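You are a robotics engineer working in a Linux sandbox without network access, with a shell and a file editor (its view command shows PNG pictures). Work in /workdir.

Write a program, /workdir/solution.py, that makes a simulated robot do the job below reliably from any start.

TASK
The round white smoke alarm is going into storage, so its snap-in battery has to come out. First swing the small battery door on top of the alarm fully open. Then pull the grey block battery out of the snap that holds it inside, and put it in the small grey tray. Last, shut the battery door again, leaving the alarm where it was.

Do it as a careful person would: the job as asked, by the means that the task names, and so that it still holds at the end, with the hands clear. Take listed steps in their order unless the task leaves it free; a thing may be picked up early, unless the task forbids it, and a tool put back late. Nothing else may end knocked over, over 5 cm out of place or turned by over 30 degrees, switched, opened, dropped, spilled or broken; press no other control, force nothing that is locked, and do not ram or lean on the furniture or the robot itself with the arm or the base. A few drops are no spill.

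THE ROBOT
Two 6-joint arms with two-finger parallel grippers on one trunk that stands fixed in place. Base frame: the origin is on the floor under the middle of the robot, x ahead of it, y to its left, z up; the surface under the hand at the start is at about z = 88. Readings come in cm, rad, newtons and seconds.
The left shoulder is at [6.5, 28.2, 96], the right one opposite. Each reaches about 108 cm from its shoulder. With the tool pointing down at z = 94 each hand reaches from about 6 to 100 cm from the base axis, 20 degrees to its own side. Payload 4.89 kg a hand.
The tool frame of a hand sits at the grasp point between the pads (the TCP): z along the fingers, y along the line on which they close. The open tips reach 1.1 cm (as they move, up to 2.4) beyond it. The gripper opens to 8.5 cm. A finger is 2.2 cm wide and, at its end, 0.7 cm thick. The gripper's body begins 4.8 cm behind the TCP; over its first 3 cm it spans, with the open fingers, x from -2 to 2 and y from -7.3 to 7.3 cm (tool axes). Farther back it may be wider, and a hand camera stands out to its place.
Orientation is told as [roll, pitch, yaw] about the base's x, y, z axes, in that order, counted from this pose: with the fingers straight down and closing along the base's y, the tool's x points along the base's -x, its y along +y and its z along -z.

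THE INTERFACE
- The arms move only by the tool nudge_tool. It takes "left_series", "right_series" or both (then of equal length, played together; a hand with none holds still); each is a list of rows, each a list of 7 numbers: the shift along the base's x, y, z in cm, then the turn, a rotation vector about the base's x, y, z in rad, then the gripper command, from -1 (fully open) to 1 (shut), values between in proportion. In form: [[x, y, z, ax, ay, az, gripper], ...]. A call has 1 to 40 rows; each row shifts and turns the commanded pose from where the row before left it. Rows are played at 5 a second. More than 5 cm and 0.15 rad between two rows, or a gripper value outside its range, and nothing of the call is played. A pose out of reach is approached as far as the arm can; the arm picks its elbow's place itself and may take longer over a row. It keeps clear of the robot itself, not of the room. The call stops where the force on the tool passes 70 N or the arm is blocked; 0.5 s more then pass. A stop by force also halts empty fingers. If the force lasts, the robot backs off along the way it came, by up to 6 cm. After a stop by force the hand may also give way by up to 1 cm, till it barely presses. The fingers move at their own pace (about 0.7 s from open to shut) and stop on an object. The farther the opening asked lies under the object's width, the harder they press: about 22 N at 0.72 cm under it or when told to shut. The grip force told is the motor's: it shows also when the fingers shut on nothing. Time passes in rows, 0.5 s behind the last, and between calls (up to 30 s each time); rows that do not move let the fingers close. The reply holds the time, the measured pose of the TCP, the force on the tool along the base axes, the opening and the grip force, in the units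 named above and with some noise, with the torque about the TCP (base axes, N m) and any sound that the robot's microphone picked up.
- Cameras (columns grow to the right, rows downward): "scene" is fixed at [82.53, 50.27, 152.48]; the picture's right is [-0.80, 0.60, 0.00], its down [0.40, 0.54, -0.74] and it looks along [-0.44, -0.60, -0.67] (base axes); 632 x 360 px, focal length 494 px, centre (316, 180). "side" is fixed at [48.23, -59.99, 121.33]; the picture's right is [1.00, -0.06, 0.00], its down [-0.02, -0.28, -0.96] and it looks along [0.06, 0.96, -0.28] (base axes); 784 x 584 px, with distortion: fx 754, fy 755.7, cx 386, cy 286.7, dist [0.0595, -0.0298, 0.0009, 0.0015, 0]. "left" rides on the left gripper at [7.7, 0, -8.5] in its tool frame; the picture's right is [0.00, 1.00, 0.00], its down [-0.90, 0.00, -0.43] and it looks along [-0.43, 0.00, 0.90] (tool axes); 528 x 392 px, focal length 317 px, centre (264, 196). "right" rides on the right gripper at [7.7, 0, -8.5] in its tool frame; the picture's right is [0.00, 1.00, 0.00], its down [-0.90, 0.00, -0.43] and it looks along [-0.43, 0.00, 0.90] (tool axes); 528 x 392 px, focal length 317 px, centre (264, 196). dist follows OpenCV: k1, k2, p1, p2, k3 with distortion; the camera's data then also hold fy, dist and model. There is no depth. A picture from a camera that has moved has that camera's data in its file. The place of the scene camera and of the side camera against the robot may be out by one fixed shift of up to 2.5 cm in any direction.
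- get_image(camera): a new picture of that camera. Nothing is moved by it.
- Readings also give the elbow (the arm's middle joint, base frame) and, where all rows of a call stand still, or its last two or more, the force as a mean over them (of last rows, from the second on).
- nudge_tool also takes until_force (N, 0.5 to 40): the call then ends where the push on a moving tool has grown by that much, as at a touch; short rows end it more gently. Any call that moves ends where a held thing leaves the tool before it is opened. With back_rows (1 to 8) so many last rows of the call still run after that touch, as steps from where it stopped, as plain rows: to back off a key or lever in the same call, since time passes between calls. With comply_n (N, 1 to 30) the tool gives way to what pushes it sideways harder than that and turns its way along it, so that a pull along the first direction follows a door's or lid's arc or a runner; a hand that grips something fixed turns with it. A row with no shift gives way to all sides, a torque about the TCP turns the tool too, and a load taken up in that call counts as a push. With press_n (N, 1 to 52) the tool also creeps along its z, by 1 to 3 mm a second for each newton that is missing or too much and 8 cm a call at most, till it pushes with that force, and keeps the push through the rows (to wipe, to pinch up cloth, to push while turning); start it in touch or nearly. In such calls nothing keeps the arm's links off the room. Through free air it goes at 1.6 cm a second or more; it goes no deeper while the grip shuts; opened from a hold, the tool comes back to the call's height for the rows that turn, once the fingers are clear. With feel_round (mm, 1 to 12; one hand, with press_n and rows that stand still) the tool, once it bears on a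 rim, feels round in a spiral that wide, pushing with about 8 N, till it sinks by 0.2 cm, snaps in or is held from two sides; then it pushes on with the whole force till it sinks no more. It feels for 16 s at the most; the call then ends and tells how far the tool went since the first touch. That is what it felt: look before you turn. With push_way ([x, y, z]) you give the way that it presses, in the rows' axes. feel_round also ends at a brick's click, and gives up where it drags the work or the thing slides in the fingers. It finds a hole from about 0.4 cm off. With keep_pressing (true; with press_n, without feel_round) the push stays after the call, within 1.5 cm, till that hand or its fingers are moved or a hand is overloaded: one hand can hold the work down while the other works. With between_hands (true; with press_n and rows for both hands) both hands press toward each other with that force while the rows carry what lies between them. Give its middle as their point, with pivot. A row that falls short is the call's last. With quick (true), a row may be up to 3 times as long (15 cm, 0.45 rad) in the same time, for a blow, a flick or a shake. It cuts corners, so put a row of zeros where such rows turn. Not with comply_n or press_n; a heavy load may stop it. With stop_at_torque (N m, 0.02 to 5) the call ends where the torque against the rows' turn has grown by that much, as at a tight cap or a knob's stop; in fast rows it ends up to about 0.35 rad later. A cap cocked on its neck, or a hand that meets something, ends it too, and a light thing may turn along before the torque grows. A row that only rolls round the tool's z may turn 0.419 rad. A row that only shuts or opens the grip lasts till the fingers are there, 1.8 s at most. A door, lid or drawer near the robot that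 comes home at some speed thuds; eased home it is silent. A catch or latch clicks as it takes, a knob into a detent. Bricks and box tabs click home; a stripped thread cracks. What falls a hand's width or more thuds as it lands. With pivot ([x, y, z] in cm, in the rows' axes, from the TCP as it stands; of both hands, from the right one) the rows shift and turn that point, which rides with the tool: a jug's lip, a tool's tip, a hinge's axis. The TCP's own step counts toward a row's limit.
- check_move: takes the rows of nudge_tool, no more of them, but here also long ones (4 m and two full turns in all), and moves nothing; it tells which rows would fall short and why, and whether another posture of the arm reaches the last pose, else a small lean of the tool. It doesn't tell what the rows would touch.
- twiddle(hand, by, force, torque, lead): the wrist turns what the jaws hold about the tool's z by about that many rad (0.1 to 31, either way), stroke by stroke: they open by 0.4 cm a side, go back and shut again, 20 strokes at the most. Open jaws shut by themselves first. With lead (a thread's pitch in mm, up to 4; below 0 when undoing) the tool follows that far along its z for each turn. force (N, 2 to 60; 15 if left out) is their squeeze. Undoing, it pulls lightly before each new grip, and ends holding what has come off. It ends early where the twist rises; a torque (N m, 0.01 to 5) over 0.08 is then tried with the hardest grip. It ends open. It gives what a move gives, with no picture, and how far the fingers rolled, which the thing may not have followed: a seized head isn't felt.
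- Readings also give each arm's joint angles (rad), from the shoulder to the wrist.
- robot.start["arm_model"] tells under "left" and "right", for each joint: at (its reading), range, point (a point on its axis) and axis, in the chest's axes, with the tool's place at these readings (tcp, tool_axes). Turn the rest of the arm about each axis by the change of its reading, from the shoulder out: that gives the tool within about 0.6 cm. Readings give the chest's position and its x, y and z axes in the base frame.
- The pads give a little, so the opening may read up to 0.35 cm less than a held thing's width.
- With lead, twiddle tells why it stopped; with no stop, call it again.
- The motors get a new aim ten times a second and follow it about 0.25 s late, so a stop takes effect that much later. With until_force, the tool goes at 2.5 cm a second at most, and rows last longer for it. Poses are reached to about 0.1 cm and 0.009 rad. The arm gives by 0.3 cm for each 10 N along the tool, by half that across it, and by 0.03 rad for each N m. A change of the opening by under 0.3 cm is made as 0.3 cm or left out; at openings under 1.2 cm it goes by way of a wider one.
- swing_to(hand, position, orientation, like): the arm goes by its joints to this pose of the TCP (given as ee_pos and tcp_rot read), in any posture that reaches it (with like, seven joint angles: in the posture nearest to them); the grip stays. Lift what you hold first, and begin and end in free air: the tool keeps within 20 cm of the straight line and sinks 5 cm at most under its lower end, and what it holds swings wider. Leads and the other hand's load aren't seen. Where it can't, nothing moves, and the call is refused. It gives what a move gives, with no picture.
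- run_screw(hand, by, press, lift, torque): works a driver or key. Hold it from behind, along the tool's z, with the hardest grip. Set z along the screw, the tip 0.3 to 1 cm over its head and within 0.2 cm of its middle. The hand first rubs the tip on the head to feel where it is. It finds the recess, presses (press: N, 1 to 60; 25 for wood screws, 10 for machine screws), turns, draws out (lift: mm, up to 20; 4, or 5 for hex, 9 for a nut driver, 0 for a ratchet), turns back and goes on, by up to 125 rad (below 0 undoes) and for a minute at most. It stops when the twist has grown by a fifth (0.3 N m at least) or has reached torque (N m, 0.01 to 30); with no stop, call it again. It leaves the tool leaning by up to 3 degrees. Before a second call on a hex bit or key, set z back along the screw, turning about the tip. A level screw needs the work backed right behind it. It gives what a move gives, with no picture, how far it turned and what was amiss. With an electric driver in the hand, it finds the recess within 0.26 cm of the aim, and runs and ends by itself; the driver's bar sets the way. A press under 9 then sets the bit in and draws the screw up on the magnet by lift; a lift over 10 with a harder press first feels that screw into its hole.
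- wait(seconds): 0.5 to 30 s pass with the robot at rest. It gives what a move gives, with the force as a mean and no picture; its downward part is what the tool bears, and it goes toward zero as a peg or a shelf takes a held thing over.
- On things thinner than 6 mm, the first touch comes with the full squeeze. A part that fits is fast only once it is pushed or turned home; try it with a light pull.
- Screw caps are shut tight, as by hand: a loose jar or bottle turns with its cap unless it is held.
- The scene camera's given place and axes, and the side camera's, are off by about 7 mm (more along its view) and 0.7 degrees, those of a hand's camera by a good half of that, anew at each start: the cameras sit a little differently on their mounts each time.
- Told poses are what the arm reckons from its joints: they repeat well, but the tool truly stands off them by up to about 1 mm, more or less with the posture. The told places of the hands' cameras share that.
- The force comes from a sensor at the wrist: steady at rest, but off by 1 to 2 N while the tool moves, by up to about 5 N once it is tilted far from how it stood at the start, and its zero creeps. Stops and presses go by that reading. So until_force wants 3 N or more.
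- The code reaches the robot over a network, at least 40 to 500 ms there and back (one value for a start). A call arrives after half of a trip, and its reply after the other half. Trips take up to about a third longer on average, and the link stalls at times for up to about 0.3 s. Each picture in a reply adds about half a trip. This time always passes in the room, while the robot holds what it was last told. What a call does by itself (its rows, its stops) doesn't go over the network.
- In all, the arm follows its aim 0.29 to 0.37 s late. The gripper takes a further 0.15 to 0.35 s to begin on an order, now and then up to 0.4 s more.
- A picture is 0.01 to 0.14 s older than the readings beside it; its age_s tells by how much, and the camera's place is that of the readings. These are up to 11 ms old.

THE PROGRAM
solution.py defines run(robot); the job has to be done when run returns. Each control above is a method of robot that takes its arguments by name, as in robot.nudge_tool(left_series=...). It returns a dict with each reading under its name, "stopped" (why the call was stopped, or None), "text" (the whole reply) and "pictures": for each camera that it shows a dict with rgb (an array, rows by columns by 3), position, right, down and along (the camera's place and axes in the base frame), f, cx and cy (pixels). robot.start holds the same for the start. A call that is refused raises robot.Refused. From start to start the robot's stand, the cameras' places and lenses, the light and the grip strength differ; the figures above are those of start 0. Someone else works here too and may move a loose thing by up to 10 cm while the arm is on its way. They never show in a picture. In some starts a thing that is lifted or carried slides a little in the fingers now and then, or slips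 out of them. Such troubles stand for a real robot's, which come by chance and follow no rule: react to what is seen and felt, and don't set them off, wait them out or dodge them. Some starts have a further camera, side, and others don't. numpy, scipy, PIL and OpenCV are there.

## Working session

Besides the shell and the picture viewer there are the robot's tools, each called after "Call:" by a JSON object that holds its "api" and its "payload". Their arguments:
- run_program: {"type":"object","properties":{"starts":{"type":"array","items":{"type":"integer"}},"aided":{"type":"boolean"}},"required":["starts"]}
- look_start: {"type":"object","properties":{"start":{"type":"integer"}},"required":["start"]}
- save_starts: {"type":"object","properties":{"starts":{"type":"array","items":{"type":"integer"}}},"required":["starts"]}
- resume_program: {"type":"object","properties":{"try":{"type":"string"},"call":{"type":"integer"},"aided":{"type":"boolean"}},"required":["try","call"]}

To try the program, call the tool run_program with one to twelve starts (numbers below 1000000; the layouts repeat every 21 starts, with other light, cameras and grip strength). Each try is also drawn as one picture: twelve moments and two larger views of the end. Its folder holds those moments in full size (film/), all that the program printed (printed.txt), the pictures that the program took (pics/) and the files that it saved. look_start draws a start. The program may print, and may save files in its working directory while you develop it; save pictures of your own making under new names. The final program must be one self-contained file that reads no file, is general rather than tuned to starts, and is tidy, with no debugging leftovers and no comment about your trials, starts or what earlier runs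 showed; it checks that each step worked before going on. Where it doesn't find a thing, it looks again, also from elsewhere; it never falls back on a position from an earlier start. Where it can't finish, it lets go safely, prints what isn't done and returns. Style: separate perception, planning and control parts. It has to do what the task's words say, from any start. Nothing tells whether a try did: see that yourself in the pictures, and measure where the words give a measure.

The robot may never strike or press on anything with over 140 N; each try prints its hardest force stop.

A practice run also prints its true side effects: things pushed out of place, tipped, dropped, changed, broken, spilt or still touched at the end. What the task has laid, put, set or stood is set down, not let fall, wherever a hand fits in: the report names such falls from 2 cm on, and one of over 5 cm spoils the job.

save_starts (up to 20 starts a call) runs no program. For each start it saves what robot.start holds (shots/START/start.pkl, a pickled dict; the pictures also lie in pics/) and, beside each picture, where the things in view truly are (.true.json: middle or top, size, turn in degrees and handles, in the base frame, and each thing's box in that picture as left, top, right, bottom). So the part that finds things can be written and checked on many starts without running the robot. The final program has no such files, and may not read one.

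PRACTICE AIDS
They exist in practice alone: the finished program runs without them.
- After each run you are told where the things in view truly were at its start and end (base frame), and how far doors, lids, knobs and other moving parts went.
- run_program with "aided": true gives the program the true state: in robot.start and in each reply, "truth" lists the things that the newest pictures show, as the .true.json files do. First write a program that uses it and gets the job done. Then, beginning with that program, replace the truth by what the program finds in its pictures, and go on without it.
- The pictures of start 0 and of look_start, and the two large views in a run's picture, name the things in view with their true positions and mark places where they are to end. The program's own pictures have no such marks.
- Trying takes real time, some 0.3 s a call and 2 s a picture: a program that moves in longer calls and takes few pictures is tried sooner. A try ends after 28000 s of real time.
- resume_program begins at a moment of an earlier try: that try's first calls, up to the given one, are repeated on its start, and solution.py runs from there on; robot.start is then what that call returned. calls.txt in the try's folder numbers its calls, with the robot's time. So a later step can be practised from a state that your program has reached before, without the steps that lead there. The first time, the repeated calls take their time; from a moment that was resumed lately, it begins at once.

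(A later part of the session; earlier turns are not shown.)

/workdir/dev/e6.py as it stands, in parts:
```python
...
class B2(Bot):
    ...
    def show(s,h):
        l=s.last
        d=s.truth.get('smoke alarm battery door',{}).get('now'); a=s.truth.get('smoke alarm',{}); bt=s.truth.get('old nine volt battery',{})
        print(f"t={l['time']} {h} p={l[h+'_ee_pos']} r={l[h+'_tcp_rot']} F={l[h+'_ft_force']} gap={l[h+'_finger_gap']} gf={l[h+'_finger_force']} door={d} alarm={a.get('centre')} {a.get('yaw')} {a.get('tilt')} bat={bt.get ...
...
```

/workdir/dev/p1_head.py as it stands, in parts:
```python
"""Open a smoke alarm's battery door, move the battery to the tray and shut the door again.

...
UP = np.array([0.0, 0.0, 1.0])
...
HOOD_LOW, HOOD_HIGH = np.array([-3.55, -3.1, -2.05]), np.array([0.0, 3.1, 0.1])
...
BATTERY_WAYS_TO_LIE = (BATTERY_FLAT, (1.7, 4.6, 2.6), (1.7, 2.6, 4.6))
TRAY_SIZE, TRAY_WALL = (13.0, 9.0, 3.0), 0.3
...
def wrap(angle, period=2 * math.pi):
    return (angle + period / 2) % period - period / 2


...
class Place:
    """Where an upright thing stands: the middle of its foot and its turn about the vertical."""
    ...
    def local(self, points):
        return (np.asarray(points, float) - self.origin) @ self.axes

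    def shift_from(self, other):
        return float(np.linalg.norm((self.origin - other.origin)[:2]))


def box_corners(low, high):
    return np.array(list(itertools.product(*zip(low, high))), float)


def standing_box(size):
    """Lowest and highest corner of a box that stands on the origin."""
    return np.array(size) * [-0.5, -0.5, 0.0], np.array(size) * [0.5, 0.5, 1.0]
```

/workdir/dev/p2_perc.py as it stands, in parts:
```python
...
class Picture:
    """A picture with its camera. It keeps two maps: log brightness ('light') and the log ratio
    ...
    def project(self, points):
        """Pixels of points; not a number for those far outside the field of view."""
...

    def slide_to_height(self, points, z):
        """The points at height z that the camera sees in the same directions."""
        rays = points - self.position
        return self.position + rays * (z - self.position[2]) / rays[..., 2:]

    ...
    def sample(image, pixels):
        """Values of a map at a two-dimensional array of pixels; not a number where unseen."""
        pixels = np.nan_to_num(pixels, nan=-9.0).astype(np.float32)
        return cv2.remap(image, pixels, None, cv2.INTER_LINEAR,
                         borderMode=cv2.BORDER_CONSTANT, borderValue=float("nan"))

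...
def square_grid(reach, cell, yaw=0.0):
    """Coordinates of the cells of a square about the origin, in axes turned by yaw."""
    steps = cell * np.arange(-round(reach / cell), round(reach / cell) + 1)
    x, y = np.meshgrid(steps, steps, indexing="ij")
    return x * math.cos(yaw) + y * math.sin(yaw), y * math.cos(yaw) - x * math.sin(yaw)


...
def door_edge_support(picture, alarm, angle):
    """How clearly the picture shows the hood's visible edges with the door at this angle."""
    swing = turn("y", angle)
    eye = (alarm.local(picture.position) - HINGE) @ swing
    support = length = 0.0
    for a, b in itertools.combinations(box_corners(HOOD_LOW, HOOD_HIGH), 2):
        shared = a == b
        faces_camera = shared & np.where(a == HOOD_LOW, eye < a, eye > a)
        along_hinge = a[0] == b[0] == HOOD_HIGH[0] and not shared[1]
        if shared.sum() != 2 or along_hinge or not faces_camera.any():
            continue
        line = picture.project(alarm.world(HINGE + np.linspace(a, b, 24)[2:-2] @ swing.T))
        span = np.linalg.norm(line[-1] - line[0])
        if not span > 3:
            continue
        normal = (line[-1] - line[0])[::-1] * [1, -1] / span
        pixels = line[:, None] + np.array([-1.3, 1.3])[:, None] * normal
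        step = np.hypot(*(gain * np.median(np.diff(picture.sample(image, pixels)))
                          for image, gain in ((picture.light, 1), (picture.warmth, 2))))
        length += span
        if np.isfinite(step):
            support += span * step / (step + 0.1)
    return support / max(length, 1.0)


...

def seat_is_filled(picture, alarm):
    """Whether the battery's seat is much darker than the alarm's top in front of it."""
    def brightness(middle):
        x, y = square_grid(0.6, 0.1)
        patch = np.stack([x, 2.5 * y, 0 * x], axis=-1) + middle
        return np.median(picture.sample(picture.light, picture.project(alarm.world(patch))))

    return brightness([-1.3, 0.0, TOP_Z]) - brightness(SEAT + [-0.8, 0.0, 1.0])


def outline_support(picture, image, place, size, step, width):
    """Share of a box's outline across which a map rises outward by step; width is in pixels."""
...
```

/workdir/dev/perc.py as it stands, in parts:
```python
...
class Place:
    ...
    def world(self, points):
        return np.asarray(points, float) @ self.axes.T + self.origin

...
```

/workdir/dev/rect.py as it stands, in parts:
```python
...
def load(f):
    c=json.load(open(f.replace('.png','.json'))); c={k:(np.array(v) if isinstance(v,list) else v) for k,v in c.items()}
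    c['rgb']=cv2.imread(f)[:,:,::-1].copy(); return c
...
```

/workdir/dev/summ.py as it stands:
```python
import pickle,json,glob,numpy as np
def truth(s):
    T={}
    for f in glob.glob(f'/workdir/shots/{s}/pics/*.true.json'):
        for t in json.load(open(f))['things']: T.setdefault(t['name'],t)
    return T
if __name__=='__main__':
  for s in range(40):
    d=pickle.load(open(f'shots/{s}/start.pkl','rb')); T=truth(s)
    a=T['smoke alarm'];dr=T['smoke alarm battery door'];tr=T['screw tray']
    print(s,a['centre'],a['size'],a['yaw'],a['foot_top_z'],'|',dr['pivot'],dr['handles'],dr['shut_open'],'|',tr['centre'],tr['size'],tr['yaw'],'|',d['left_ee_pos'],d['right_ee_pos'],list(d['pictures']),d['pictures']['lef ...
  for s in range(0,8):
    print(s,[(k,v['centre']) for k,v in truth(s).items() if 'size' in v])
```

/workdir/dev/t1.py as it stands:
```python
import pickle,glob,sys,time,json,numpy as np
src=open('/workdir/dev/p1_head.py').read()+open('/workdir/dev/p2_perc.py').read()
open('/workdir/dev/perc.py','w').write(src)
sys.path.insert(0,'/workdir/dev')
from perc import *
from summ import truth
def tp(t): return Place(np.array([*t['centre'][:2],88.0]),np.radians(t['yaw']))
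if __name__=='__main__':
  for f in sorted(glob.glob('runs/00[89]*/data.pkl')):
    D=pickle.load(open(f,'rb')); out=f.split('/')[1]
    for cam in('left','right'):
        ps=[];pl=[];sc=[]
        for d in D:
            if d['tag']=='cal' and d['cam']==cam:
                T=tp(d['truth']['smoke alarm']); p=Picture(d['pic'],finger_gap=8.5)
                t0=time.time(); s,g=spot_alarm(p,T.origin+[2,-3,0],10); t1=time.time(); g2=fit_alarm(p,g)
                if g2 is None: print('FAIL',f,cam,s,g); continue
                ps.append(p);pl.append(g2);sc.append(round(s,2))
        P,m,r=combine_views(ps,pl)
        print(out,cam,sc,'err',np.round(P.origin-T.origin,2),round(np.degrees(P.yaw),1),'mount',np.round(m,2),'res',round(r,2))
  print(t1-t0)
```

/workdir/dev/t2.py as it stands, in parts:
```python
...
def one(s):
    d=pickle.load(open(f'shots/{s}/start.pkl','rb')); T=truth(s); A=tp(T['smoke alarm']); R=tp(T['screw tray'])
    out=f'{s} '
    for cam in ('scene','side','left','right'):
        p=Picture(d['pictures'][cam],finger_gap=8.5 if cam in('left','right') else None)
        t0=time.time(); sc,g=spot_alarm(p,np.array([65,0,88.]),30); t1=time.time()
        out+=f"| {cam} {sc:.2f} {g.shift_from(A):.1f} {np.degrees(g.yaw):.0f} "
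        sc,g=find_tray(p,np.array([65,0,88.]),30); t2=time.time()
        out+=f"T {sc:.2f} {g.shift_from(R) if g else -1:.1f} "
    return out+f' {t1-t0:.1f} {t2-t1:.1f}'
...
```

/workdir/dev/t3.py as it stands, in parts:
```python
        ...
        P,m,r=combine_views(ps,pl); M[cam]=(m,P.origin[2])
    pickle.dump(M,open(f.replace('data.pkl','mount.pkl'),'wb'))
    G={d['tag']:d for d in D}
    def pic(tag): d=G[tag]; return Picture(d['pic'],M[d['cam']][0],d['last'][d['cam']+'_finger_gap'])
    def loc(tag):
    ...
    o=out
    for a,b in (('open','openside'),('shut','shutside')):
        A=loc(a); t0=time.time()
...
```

View /workdir/dev/g.png

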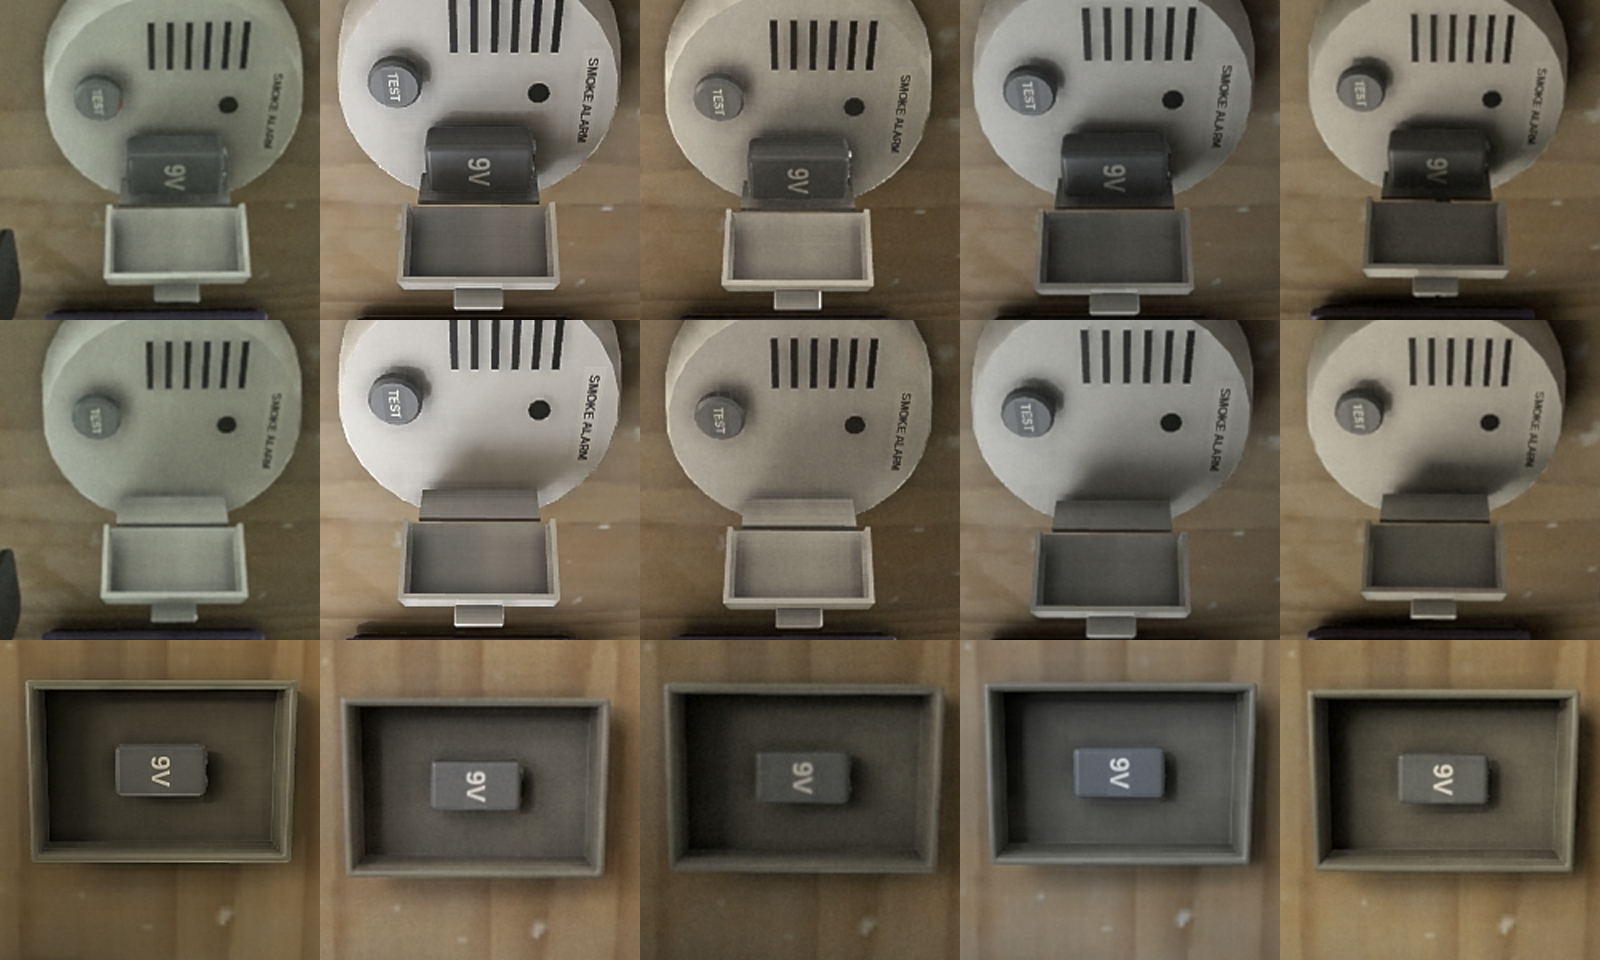

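```bash
cd /workdir && python - <<'EOF'
s=open('dev/p2_perc.py').read()
i=s.index('def seat_is_filled')
s=s[:i]+'''def outline_support(picture, image, size, floor_z, poses, width, step):
    """For boxes standing at poses (rows of x, y, yaw): the share of each one's outline across
    which a map rises outward by step. The map is read width pixels to either side."""
    half = np.array(size) / 2
    middles = np.column_stack([poses[:, :2], np.full(len(poses), floor_z + half[2])])
    axes = Rotation.from_rotvec(poses[:, 2:] * UP).as_matrix()
    eyes = np.einsum("nji,nj->ni", axes, picture.position - middles)
    centres = picture.project(middles)
    shares = np.linspace(0.1, 0.9, 6 if width > 4 else 14)[:, None]
    support, seen, length = np.zeros((3, len(poses)))
    for a, b in box_edges(-half, half):
        on_outline = ((eyes * np.sign(a) > half) & (a == b)).sum(axis=1) == 1
        start, end = (picture.project(middles + axes @ corner)[on_outline] for corner in (a, b))
        if not len(start):
            continue
        span = np.linalg.norm(end - start, axis=1) + 1e-6
        outward = (end - start)[:, ::-1] * [1, -1] / span[:, None]
        outward *= width * np.sign((outward * (start - centres[on_outline])).sum(axis=1))[:, None]
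        line = start[:, None] + shares * (end - start)[:, None]
        rise = (picture.sample(image, line + outward[:, None])
                - picture.sample(image, line - outward[:, None]))
        support[on_outline] += span * np.tanh(np.nan_to_num(rise) / step).mean(axis=1)
        seen[on_outline] += span * np.isfinite(rise).mean(axis=1)
        length[on_outline] += span
    return np.nan_to_num(support / np.maximum(seen, 0.7 * length + 1e-6))


def find_grey_box(picture, size, near, reach, step, allowed=None):
    """A box of this size that is greyer than its surroundings and stands at the height of near,
    within reach of it and where allowed(points) holds: (support of its outline, place)."""
    cell, yaw_cell = min(size[:2]) / 6, math.pi / 14
    x, y = square_grid(reach, cell)
    spots = np.stack([x, y, 0 * x], axis=-1)[np.hypot(x, y) <= reach] + near
    spots = spots[picture.shows(spots)]
    if allowed is not None:
        spots = spots[allowed(spots)]
    if not len(spots):
        return 0.0, None
    poses = np.array([[*spot[:2], yaw] for spot in spots for yaw in np.arange(14) * yaw_cell])
    around = np.array(list(itertools.product((-1, 0, 1), repeat=3))) * [cell, cell, yaw_cell]
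    pixel = np.linalg.norm(near - picture.position) / picture.focal[0]
    for fineness in 0.6 ** np.arange(7):
        width = max(fineness * cell / pixel, 2.5)
        image = cv2.GaussianBlur(picture.warmth, (0, 0), width / 4)
        support = np.concatenate([outline_support(picture, image, size, near[2], part, width, step)
                                  for part in np.array_split(poses, len(poses) // 9000 + 1)])
        best = poses[np.argsort(-support)[:max(round(150 * fineness ** 2), 3)]]
        poses = (best[:, None] + 0.6 * fineness * around).reshape(-1, 3)
    return float(support.max()), Place(np.array([*best[0, :2], near[2]]), wrap(best[0, 2], math.pi))
'''
s=s.replace('''    def slide_to_height(self''','''    def shows(self, points):
        return np.isfinite(self.sample(self.light, self.project(points)[None])[0])

    def slide_to_height(self''')
s=s.replace('''    for a, b in itertools.combinations(box_corners(HOOD_LOW, HOOD_HIGH), 2):
        shared = a == b
        faces_camera = shared & np.where(a == HOOD_LOW, eye < a, eye > a)
        along_hinge = a[0] == b[0] == HOOD_HIGH[0] and not shared[1]
        if shared.sum() != 2 or along_hinge or not faces_camera.any():
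            continue
''','''    for a, b in box_edges(HOOD_LOW, HOOD_HIGH):
        faces_camera = (a == b) & np.where(a == HOOD_LOW, eye < a, eye > a)
        along_hinge = a[0] == b[0] == HOOD_HIGH[0] and a[1] != b[1]
        if along_hinge or not faces_camera.any():
            continue
''')
open('dev/p2_perc.py','w').write(s)
h=open('dev/p1_head.py').read()
i=h.index('def standing_box')
h=h[:i]+'''def box_edges(low, high):
    pairs = itertools.combinations(box_corners(low, high), 2)
    return [(a, b) for a, b in pairs if (a == b).sum() == 2]


'''
open('dev/p1_head.py','w').write(h)
EOF
cat > dev/t4.py <<'EOF'
from t1 import *
for f in sorted(glob.glob('runs/00[89]*/data.pkl')):
    D=pickle.load(open(f,'rb')); o=f.split('/')[1]
    M=pickle.load(open(f.replace('data.pkl','mount.pkl'),'rb'))
    G={d['tag']:d for d in D}
    def pic(tag): d=G[tag]; return Picture(d['pic'],M[d['cam']][0],d['last'][d['cam']+'_finger_gap'])
    t0=time.time()
    for t in('tray','hover','placed'):
        R=tp(G[t]['truth']['screw tray']); s,g=find_grey_box(pic(t),TRAY_SIZE,R.origin+[3,2,0],13,0.15); o+=f" {t} {s:.2f} {g.shift_from(R):.2f} {np.degrees(g.yaw):.0f}"
    t1=time.time()
    B=tp(G['placed']['truth']['old nine volt battery'])
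    inside=lambda p:(np.abs(R.local(p)[:,:2])<[5.5,3.5]).all(axis=1)
    for t in('placed','tray'):
        r=[find_grey_box(pic(t),sz,R.origin+[0,0,0.3],7,0.08,inside) for sz in BATTERY_WAYS_TO_LIE]
        o+=f" | {t} "+' '.join(f'{s:.2f}' for s,g in r)+f' {r[0][1].shift_from(B):.2f}'
    for t in('open','empty'):
        A=tp(G[t]['truth']['smoke alarm']); top=lambda p:np.hypot(*A.local(p)[:,:2].T)<5
        r=[find_grey_box(pic(t),sz,A.origin+[0,0,3.2],6,0.08,top) for sz in BATTERY_WAYS_TO_LIE]
        o+=f" | {t} "+' '.join(f'{s:.2f}' for s,g in r)+f' {np.round(A.local(r[0][1].origin)[:2],1)}'
    print(o,f'{t1-t0:.1f} {time.time()-t1:.1f}',flush=True)
EOF
time python dev/t4.py
```

```text
008_start1 tray 0.91 0.04 0 hover 0.61 0.02 0 placed 0.92 0.10 -0 | placed 0.96 0.61 0.65 0.08 | tray 0.54 0.54 0.56 5.40 | open 0.58 0.56 0.42 [2.6 0.1] | empty 0.48 0.46 0.43 [ 0.2 -3.8] 0.2 2.1
008_start2 tray 0.87 0.07 0 hover 0.83 0.11 0 placed 0.90 0.07 -0 | placed 0.92 0.60 0.66 0.07 | tray 0.55 0.53 0.54 5.93 | open 0.58 0.58 0.43 [2.7 0.1] | empty 0.48 0.49 0.41 [ 0.5 -3.7] 0.2 1.9
008_start3 tray 0.86 0.07 0 hover 0.59 0.15 -0 placed 0.89 0.05 0 | placed 0.85 0.61 0.64 0.07 | tray 0.55 0.54 0.57 5.36 | open 0.59 0.59 0.47 [2.7 0.1] | empty 0.51 0.47 0.48 [ 0.6 -3.5] 0.2 1.9
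009_start10 tray 0.87 0.04 -0 hover 0.83 0.14 -0 placed 0.89 0.04 -1 | placed 0.92 0.58 0.63 0.05 | tray 0.56 0.54 0.56 5.90 | open 0.54 0.51 0.41 [ 2.8 -0. ] | empty 0.49 0.48 0.42 [ 0.2 -3.8] 0.2 1.9
009_start11 tray 0.89 0.10 -0 hover 0.73 0.06 -1 placed 0.91 0.20 -1 | placed 0.90 0.58 0.66 0.18 | tray 0.54 0.53 0.54 5.85 | open 0.62 0.62 0.43 [2.6 0. ] | empty 0.45 0.46 0.42 [ 0.5 -3.5] 0.2 2.1
009_start4 tray 0.84 0.15 0 hover 0.62 0.18 0 placed 0.86 0.09 0 | placed 0.86 0.56 0.58 0.19 | tray 0.53 0.53 0.56 5.33 | open 0.66 0.64 0.42 [2.7 0.1] | empty 0.45 0.43 0.42 [ 0.6 -3.4] 0.2 2.1
009_start5 tray 0.85 0.12 0 hover 0.73 0.14 0 placed 0.87 0.08 0 | placed 0.86 0.55 0.59 0.08 | tray 0.54 0.53 0.56 6.28 | open 0.55 0.55 0.41 [2.8 0.1] | empty 0.46 0.47 0.44 [ 0.7 -3.6] 0.2 1.6
009_start6 tray 0.87 0.10 -0 hover 0.71 0.15 -0 placed 0.88 0.01 -0 | placed 0.90 0.55 0.60 0.12 | tray 0.56 0.54 0.59 5.87 | open 0.60 0.62 0.39 [2.8 0. ] | empty 0.47 0.48 0.41 [ 0.4 -3.7] 0.2 2.0
009_start7 tray 0.83 0.23 0 hover 0.49 2.39 -1 placed 0.84 0.11 0 | placed 0.75 0.55 0.59 0.22 | tray 0.55 0.55 0.56 5.77 | open 0.56 0.57 0.49 [2.9 0.2] | empty 0.50 0.48 0.53 [ 0.7 -3.5] 0.2 2.1
009_start8 tray 0.87 0.07 0 hover 0.64 0.15 -1 placed 0.88 0.04 0 | placed 0.87 0.56 0.60 0.05 | tray 0.53 0.54 0.55 5.70 | open 0.61 0.60 0.43 [2.8 0. ] | empty 0.50 0.45 0.43 [ 0.7 -3.6] 0.2 1.9
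009_start9 tray 0.89 0.10 0 hover 0.70 0.14 -0 placed 0.91 0.03 -0 | placed 0.91 0.58 0.66 0.05 | tray 0.53 0.53 0.56 5.92 | open 0.59 0.55 0.43 [ 2.4 -0. ] | empty 0.49 0.53 0.42 [ 0.4 -3.5] 0.2 2.0
real	0m24.585s
user	0m24.416s
sys	0m0.255s
```

```bash
cd /workdir && cat > dev/z.py <<'EOF'
from t1 import *
rows=[]
for s in ('008_start1','008_start3','009_start7'):
    G={d['tag']:d for d in pickle.load(open(f'runs/{s}/data.pkl','rb'))}; M=pickle.load(open(f'runs/{s}/mount.pkl','rb'))
    d=G['hover']; p=Picture(d['pic'],M['right'][0],4.6); R=tp(d['truth']['screw tray'])
    im=d['pic']['rgb'][...,::-1].copy()
    for c in p.project(R.world(box_corners([-6.5,-4.5,0],[6.5,4.5,3]))): cv2.circle(im,tuple(int(v) for v in c),2,(0,0,255),-1)
    w=cv2.cvtColor(np.clip(np.nan_to_num(p.warmth)*300,0,255).astype(np.uint8),cv2.COLOR_GRAY2BGR)
    rows.append(np.vstack([im,w]))
cv2.imwrite('dev/g.png',np.hstack(rows))
EOF
python dev/z.py
```

```text
(no output)
```

View /workdir/dev/g.png

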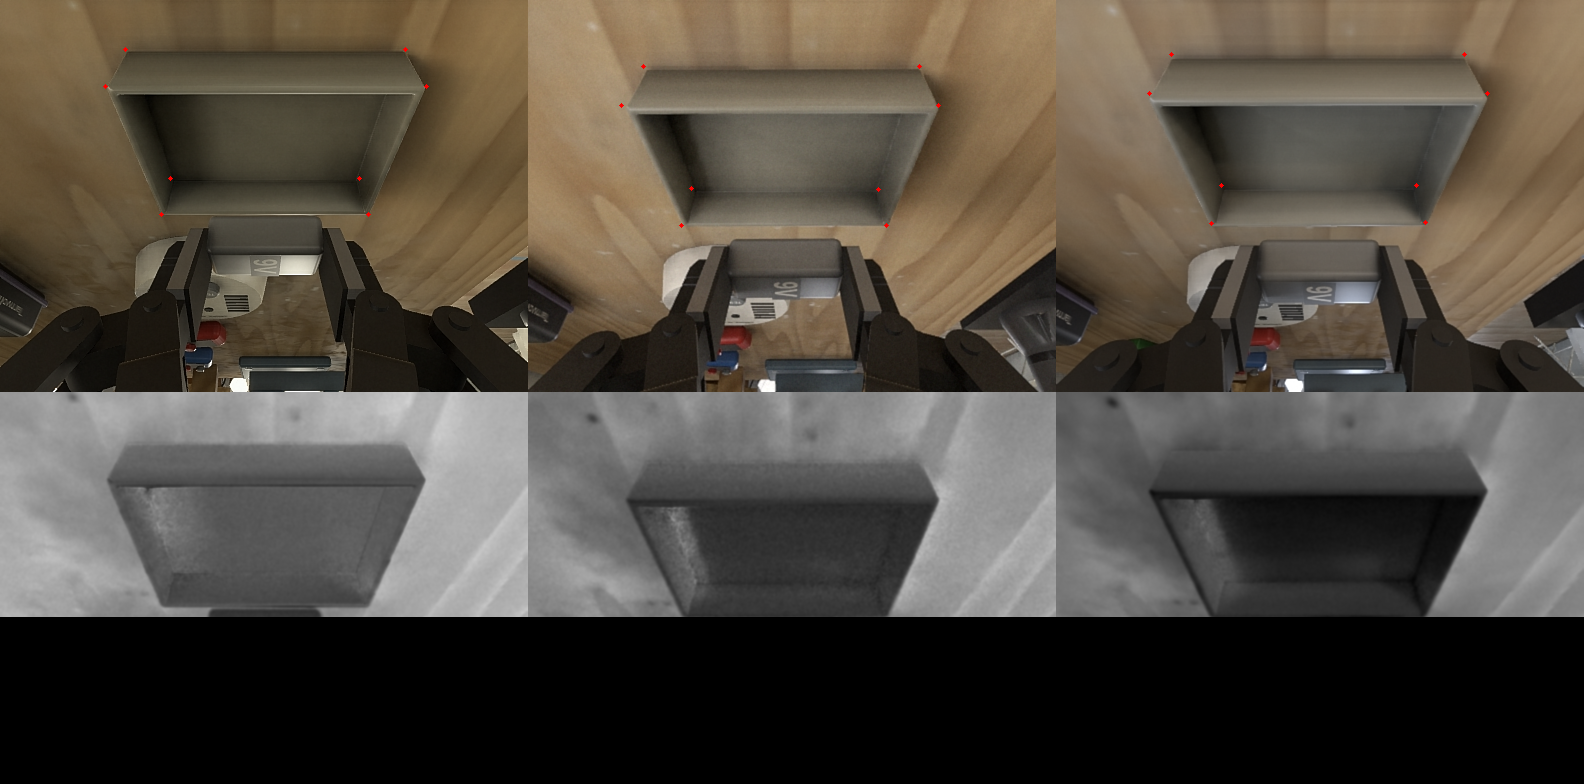

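```bash
cd /workdir && cat > dev/t5.py <<'EOF'
from t1 import *
for f in sorted(glob.glob('runs/00[89]*/data.pkl')):
    D=pickle.load(open(f,'rb')); o=f.split('/')[1]
    M=pickle.load(open(f.replace('data.pkl','mount.pkl'),'rb'))
    G={d['tag']:d for d in D}
    def pic(tag): d=G[tag]; return Picture(d['pic'],M[d['cam']][0],d['last'][d['cam']+'_finger_gap'])
    for t in('tray','hover','placed'):
        R=tp(G[t]['truth']['screw tray']); s,g=find_grey_box(pic(t),(13,9,0.2),R.origin+[3,2,2.8],13,0.08); o+=f" {t} {s:.2f} {g.shift_from(R):.2f} {np.degrees(g.yaw):.0f}"
    p=pic('hover'); p.warmth[160:]=np.nan; s,g=find_grey_box(p,(13,9,0.2),R.origin+[3,2,2.8],13,0.08); o+=f" cut {s:.2f} {g.shift_from(R):.2f} {np.degrees(g.yaw):.0f}"
    for t in('open','pregrip','shutside','pulled'):
        s,g=find_grey_box(pic(t),(13,9,0.2),R.origin+[6,18,2.8],13,0.08); o+=f" FP {s:.2f}"
    d=[d for d in D if d['cam']=='scene'][0]
    s,g=find_grey_box(Picture(d['pic']),(13,9,0.2),np.array([65,0,90.8]),35,0.08); o+=f" scene {s:.2f} {g.shift_from(R):.2f}"
    print(o,flush=True)
EOF
time python dev/t5.py
```

```text
008_start1 tray 0.99 0.04 0 hover 0.61 1.32 0 placed 0.99 0.08 0 cut 0.76 1.36 0 FP 0.40 FP 0.34 FP 0.46 FP 0.21 scene 0.99 0.76
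008_start2 tray 0.98 0.07 0 hover 0.64 1.47 -0 placed 0.99 0.07 -0 cut 0.75 1.47 0 FP 0.40 FP 0.32 FP 0.46 FP 0.28 scene 0.89 1.82
008_start3 tray 0.97 0.07 -0 hover 0.76 0.18 0 placed 0.99 0.05 0 cut 0.50 1.42 1 FP 0.36 FP 0.27 FP 0.48 FP 0.29 scene 0.84 2.11
009_start10 tray 0.98 0.07 -0 hover 0.64 1.48 -1 placed 0.99 0.07 -1 cut 0.75 1.48 -0 FP 0.41 FP 0.32 FP 0.45 FP 0.26 scene 0.89 0.69
009_start11 tray 0.99 0.12 -1 hover 0.60 1.46 -1 placed 0.99 0.20 -1 cut 0.71 1.43 -1 FP 0.38 FP 0.35 FP 0.44 FP 0.20 scene 0.89 1.71
009_start4 tray 0.97 0.14 0 hover 0.70 0.41 -1 placed 0.98 0.09 0 cut 0.57 1.13 1 FP 0.32 FP 0.24 FP 0.40 FP 0.25 scene 0.81 2.19
009_start5 tray 0.98 0.13 0 hover 0.61 1.25 0 placed 0.98 0.01 0 cut 0.75 1.19 -0 FP 0.42 FP 0.18 FP 0.43 FP 0.22 scene 0.92 1.39
009_start6 tray 0.98 0.10 0 hover 0.59 1.27 -1 placed 0.99 0.01 0 cut 0.72 1.33 -0 FP 0.37 FP 0.25 FP 0.45 FP 0.26 scene 0.83 1.22
009_start7 tray 0.96 0.22 -1 hover 0.84 0.47 -1 placed 0.97 0.17 0 cut 0.63 0.50 -1 FP 0.36 FP 0.25 FP 0.45 FP 0.24 scene 0.97 2.56
009_start8 tray 0.98 0.07 0 hover 0.71 0.22 -1 placed 0.99 0.04 -0 cut 0.59 1.30 -1 FP 0.33 FP 0.29 FP 0.47 FP 0.26 scene 0.89 2.76
009_start9 tray 0.98 0.03 0 hover 0.59 0.38 0 placed 0.99 0.03 -0 cut 0.64 1.29 -1 FP 0.37 FP 0.34 FP 0.53 FP 0.26 scene 0.84 0.53
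real	0m8.652s
user	0m8.546s
sys	0m0.207s
```

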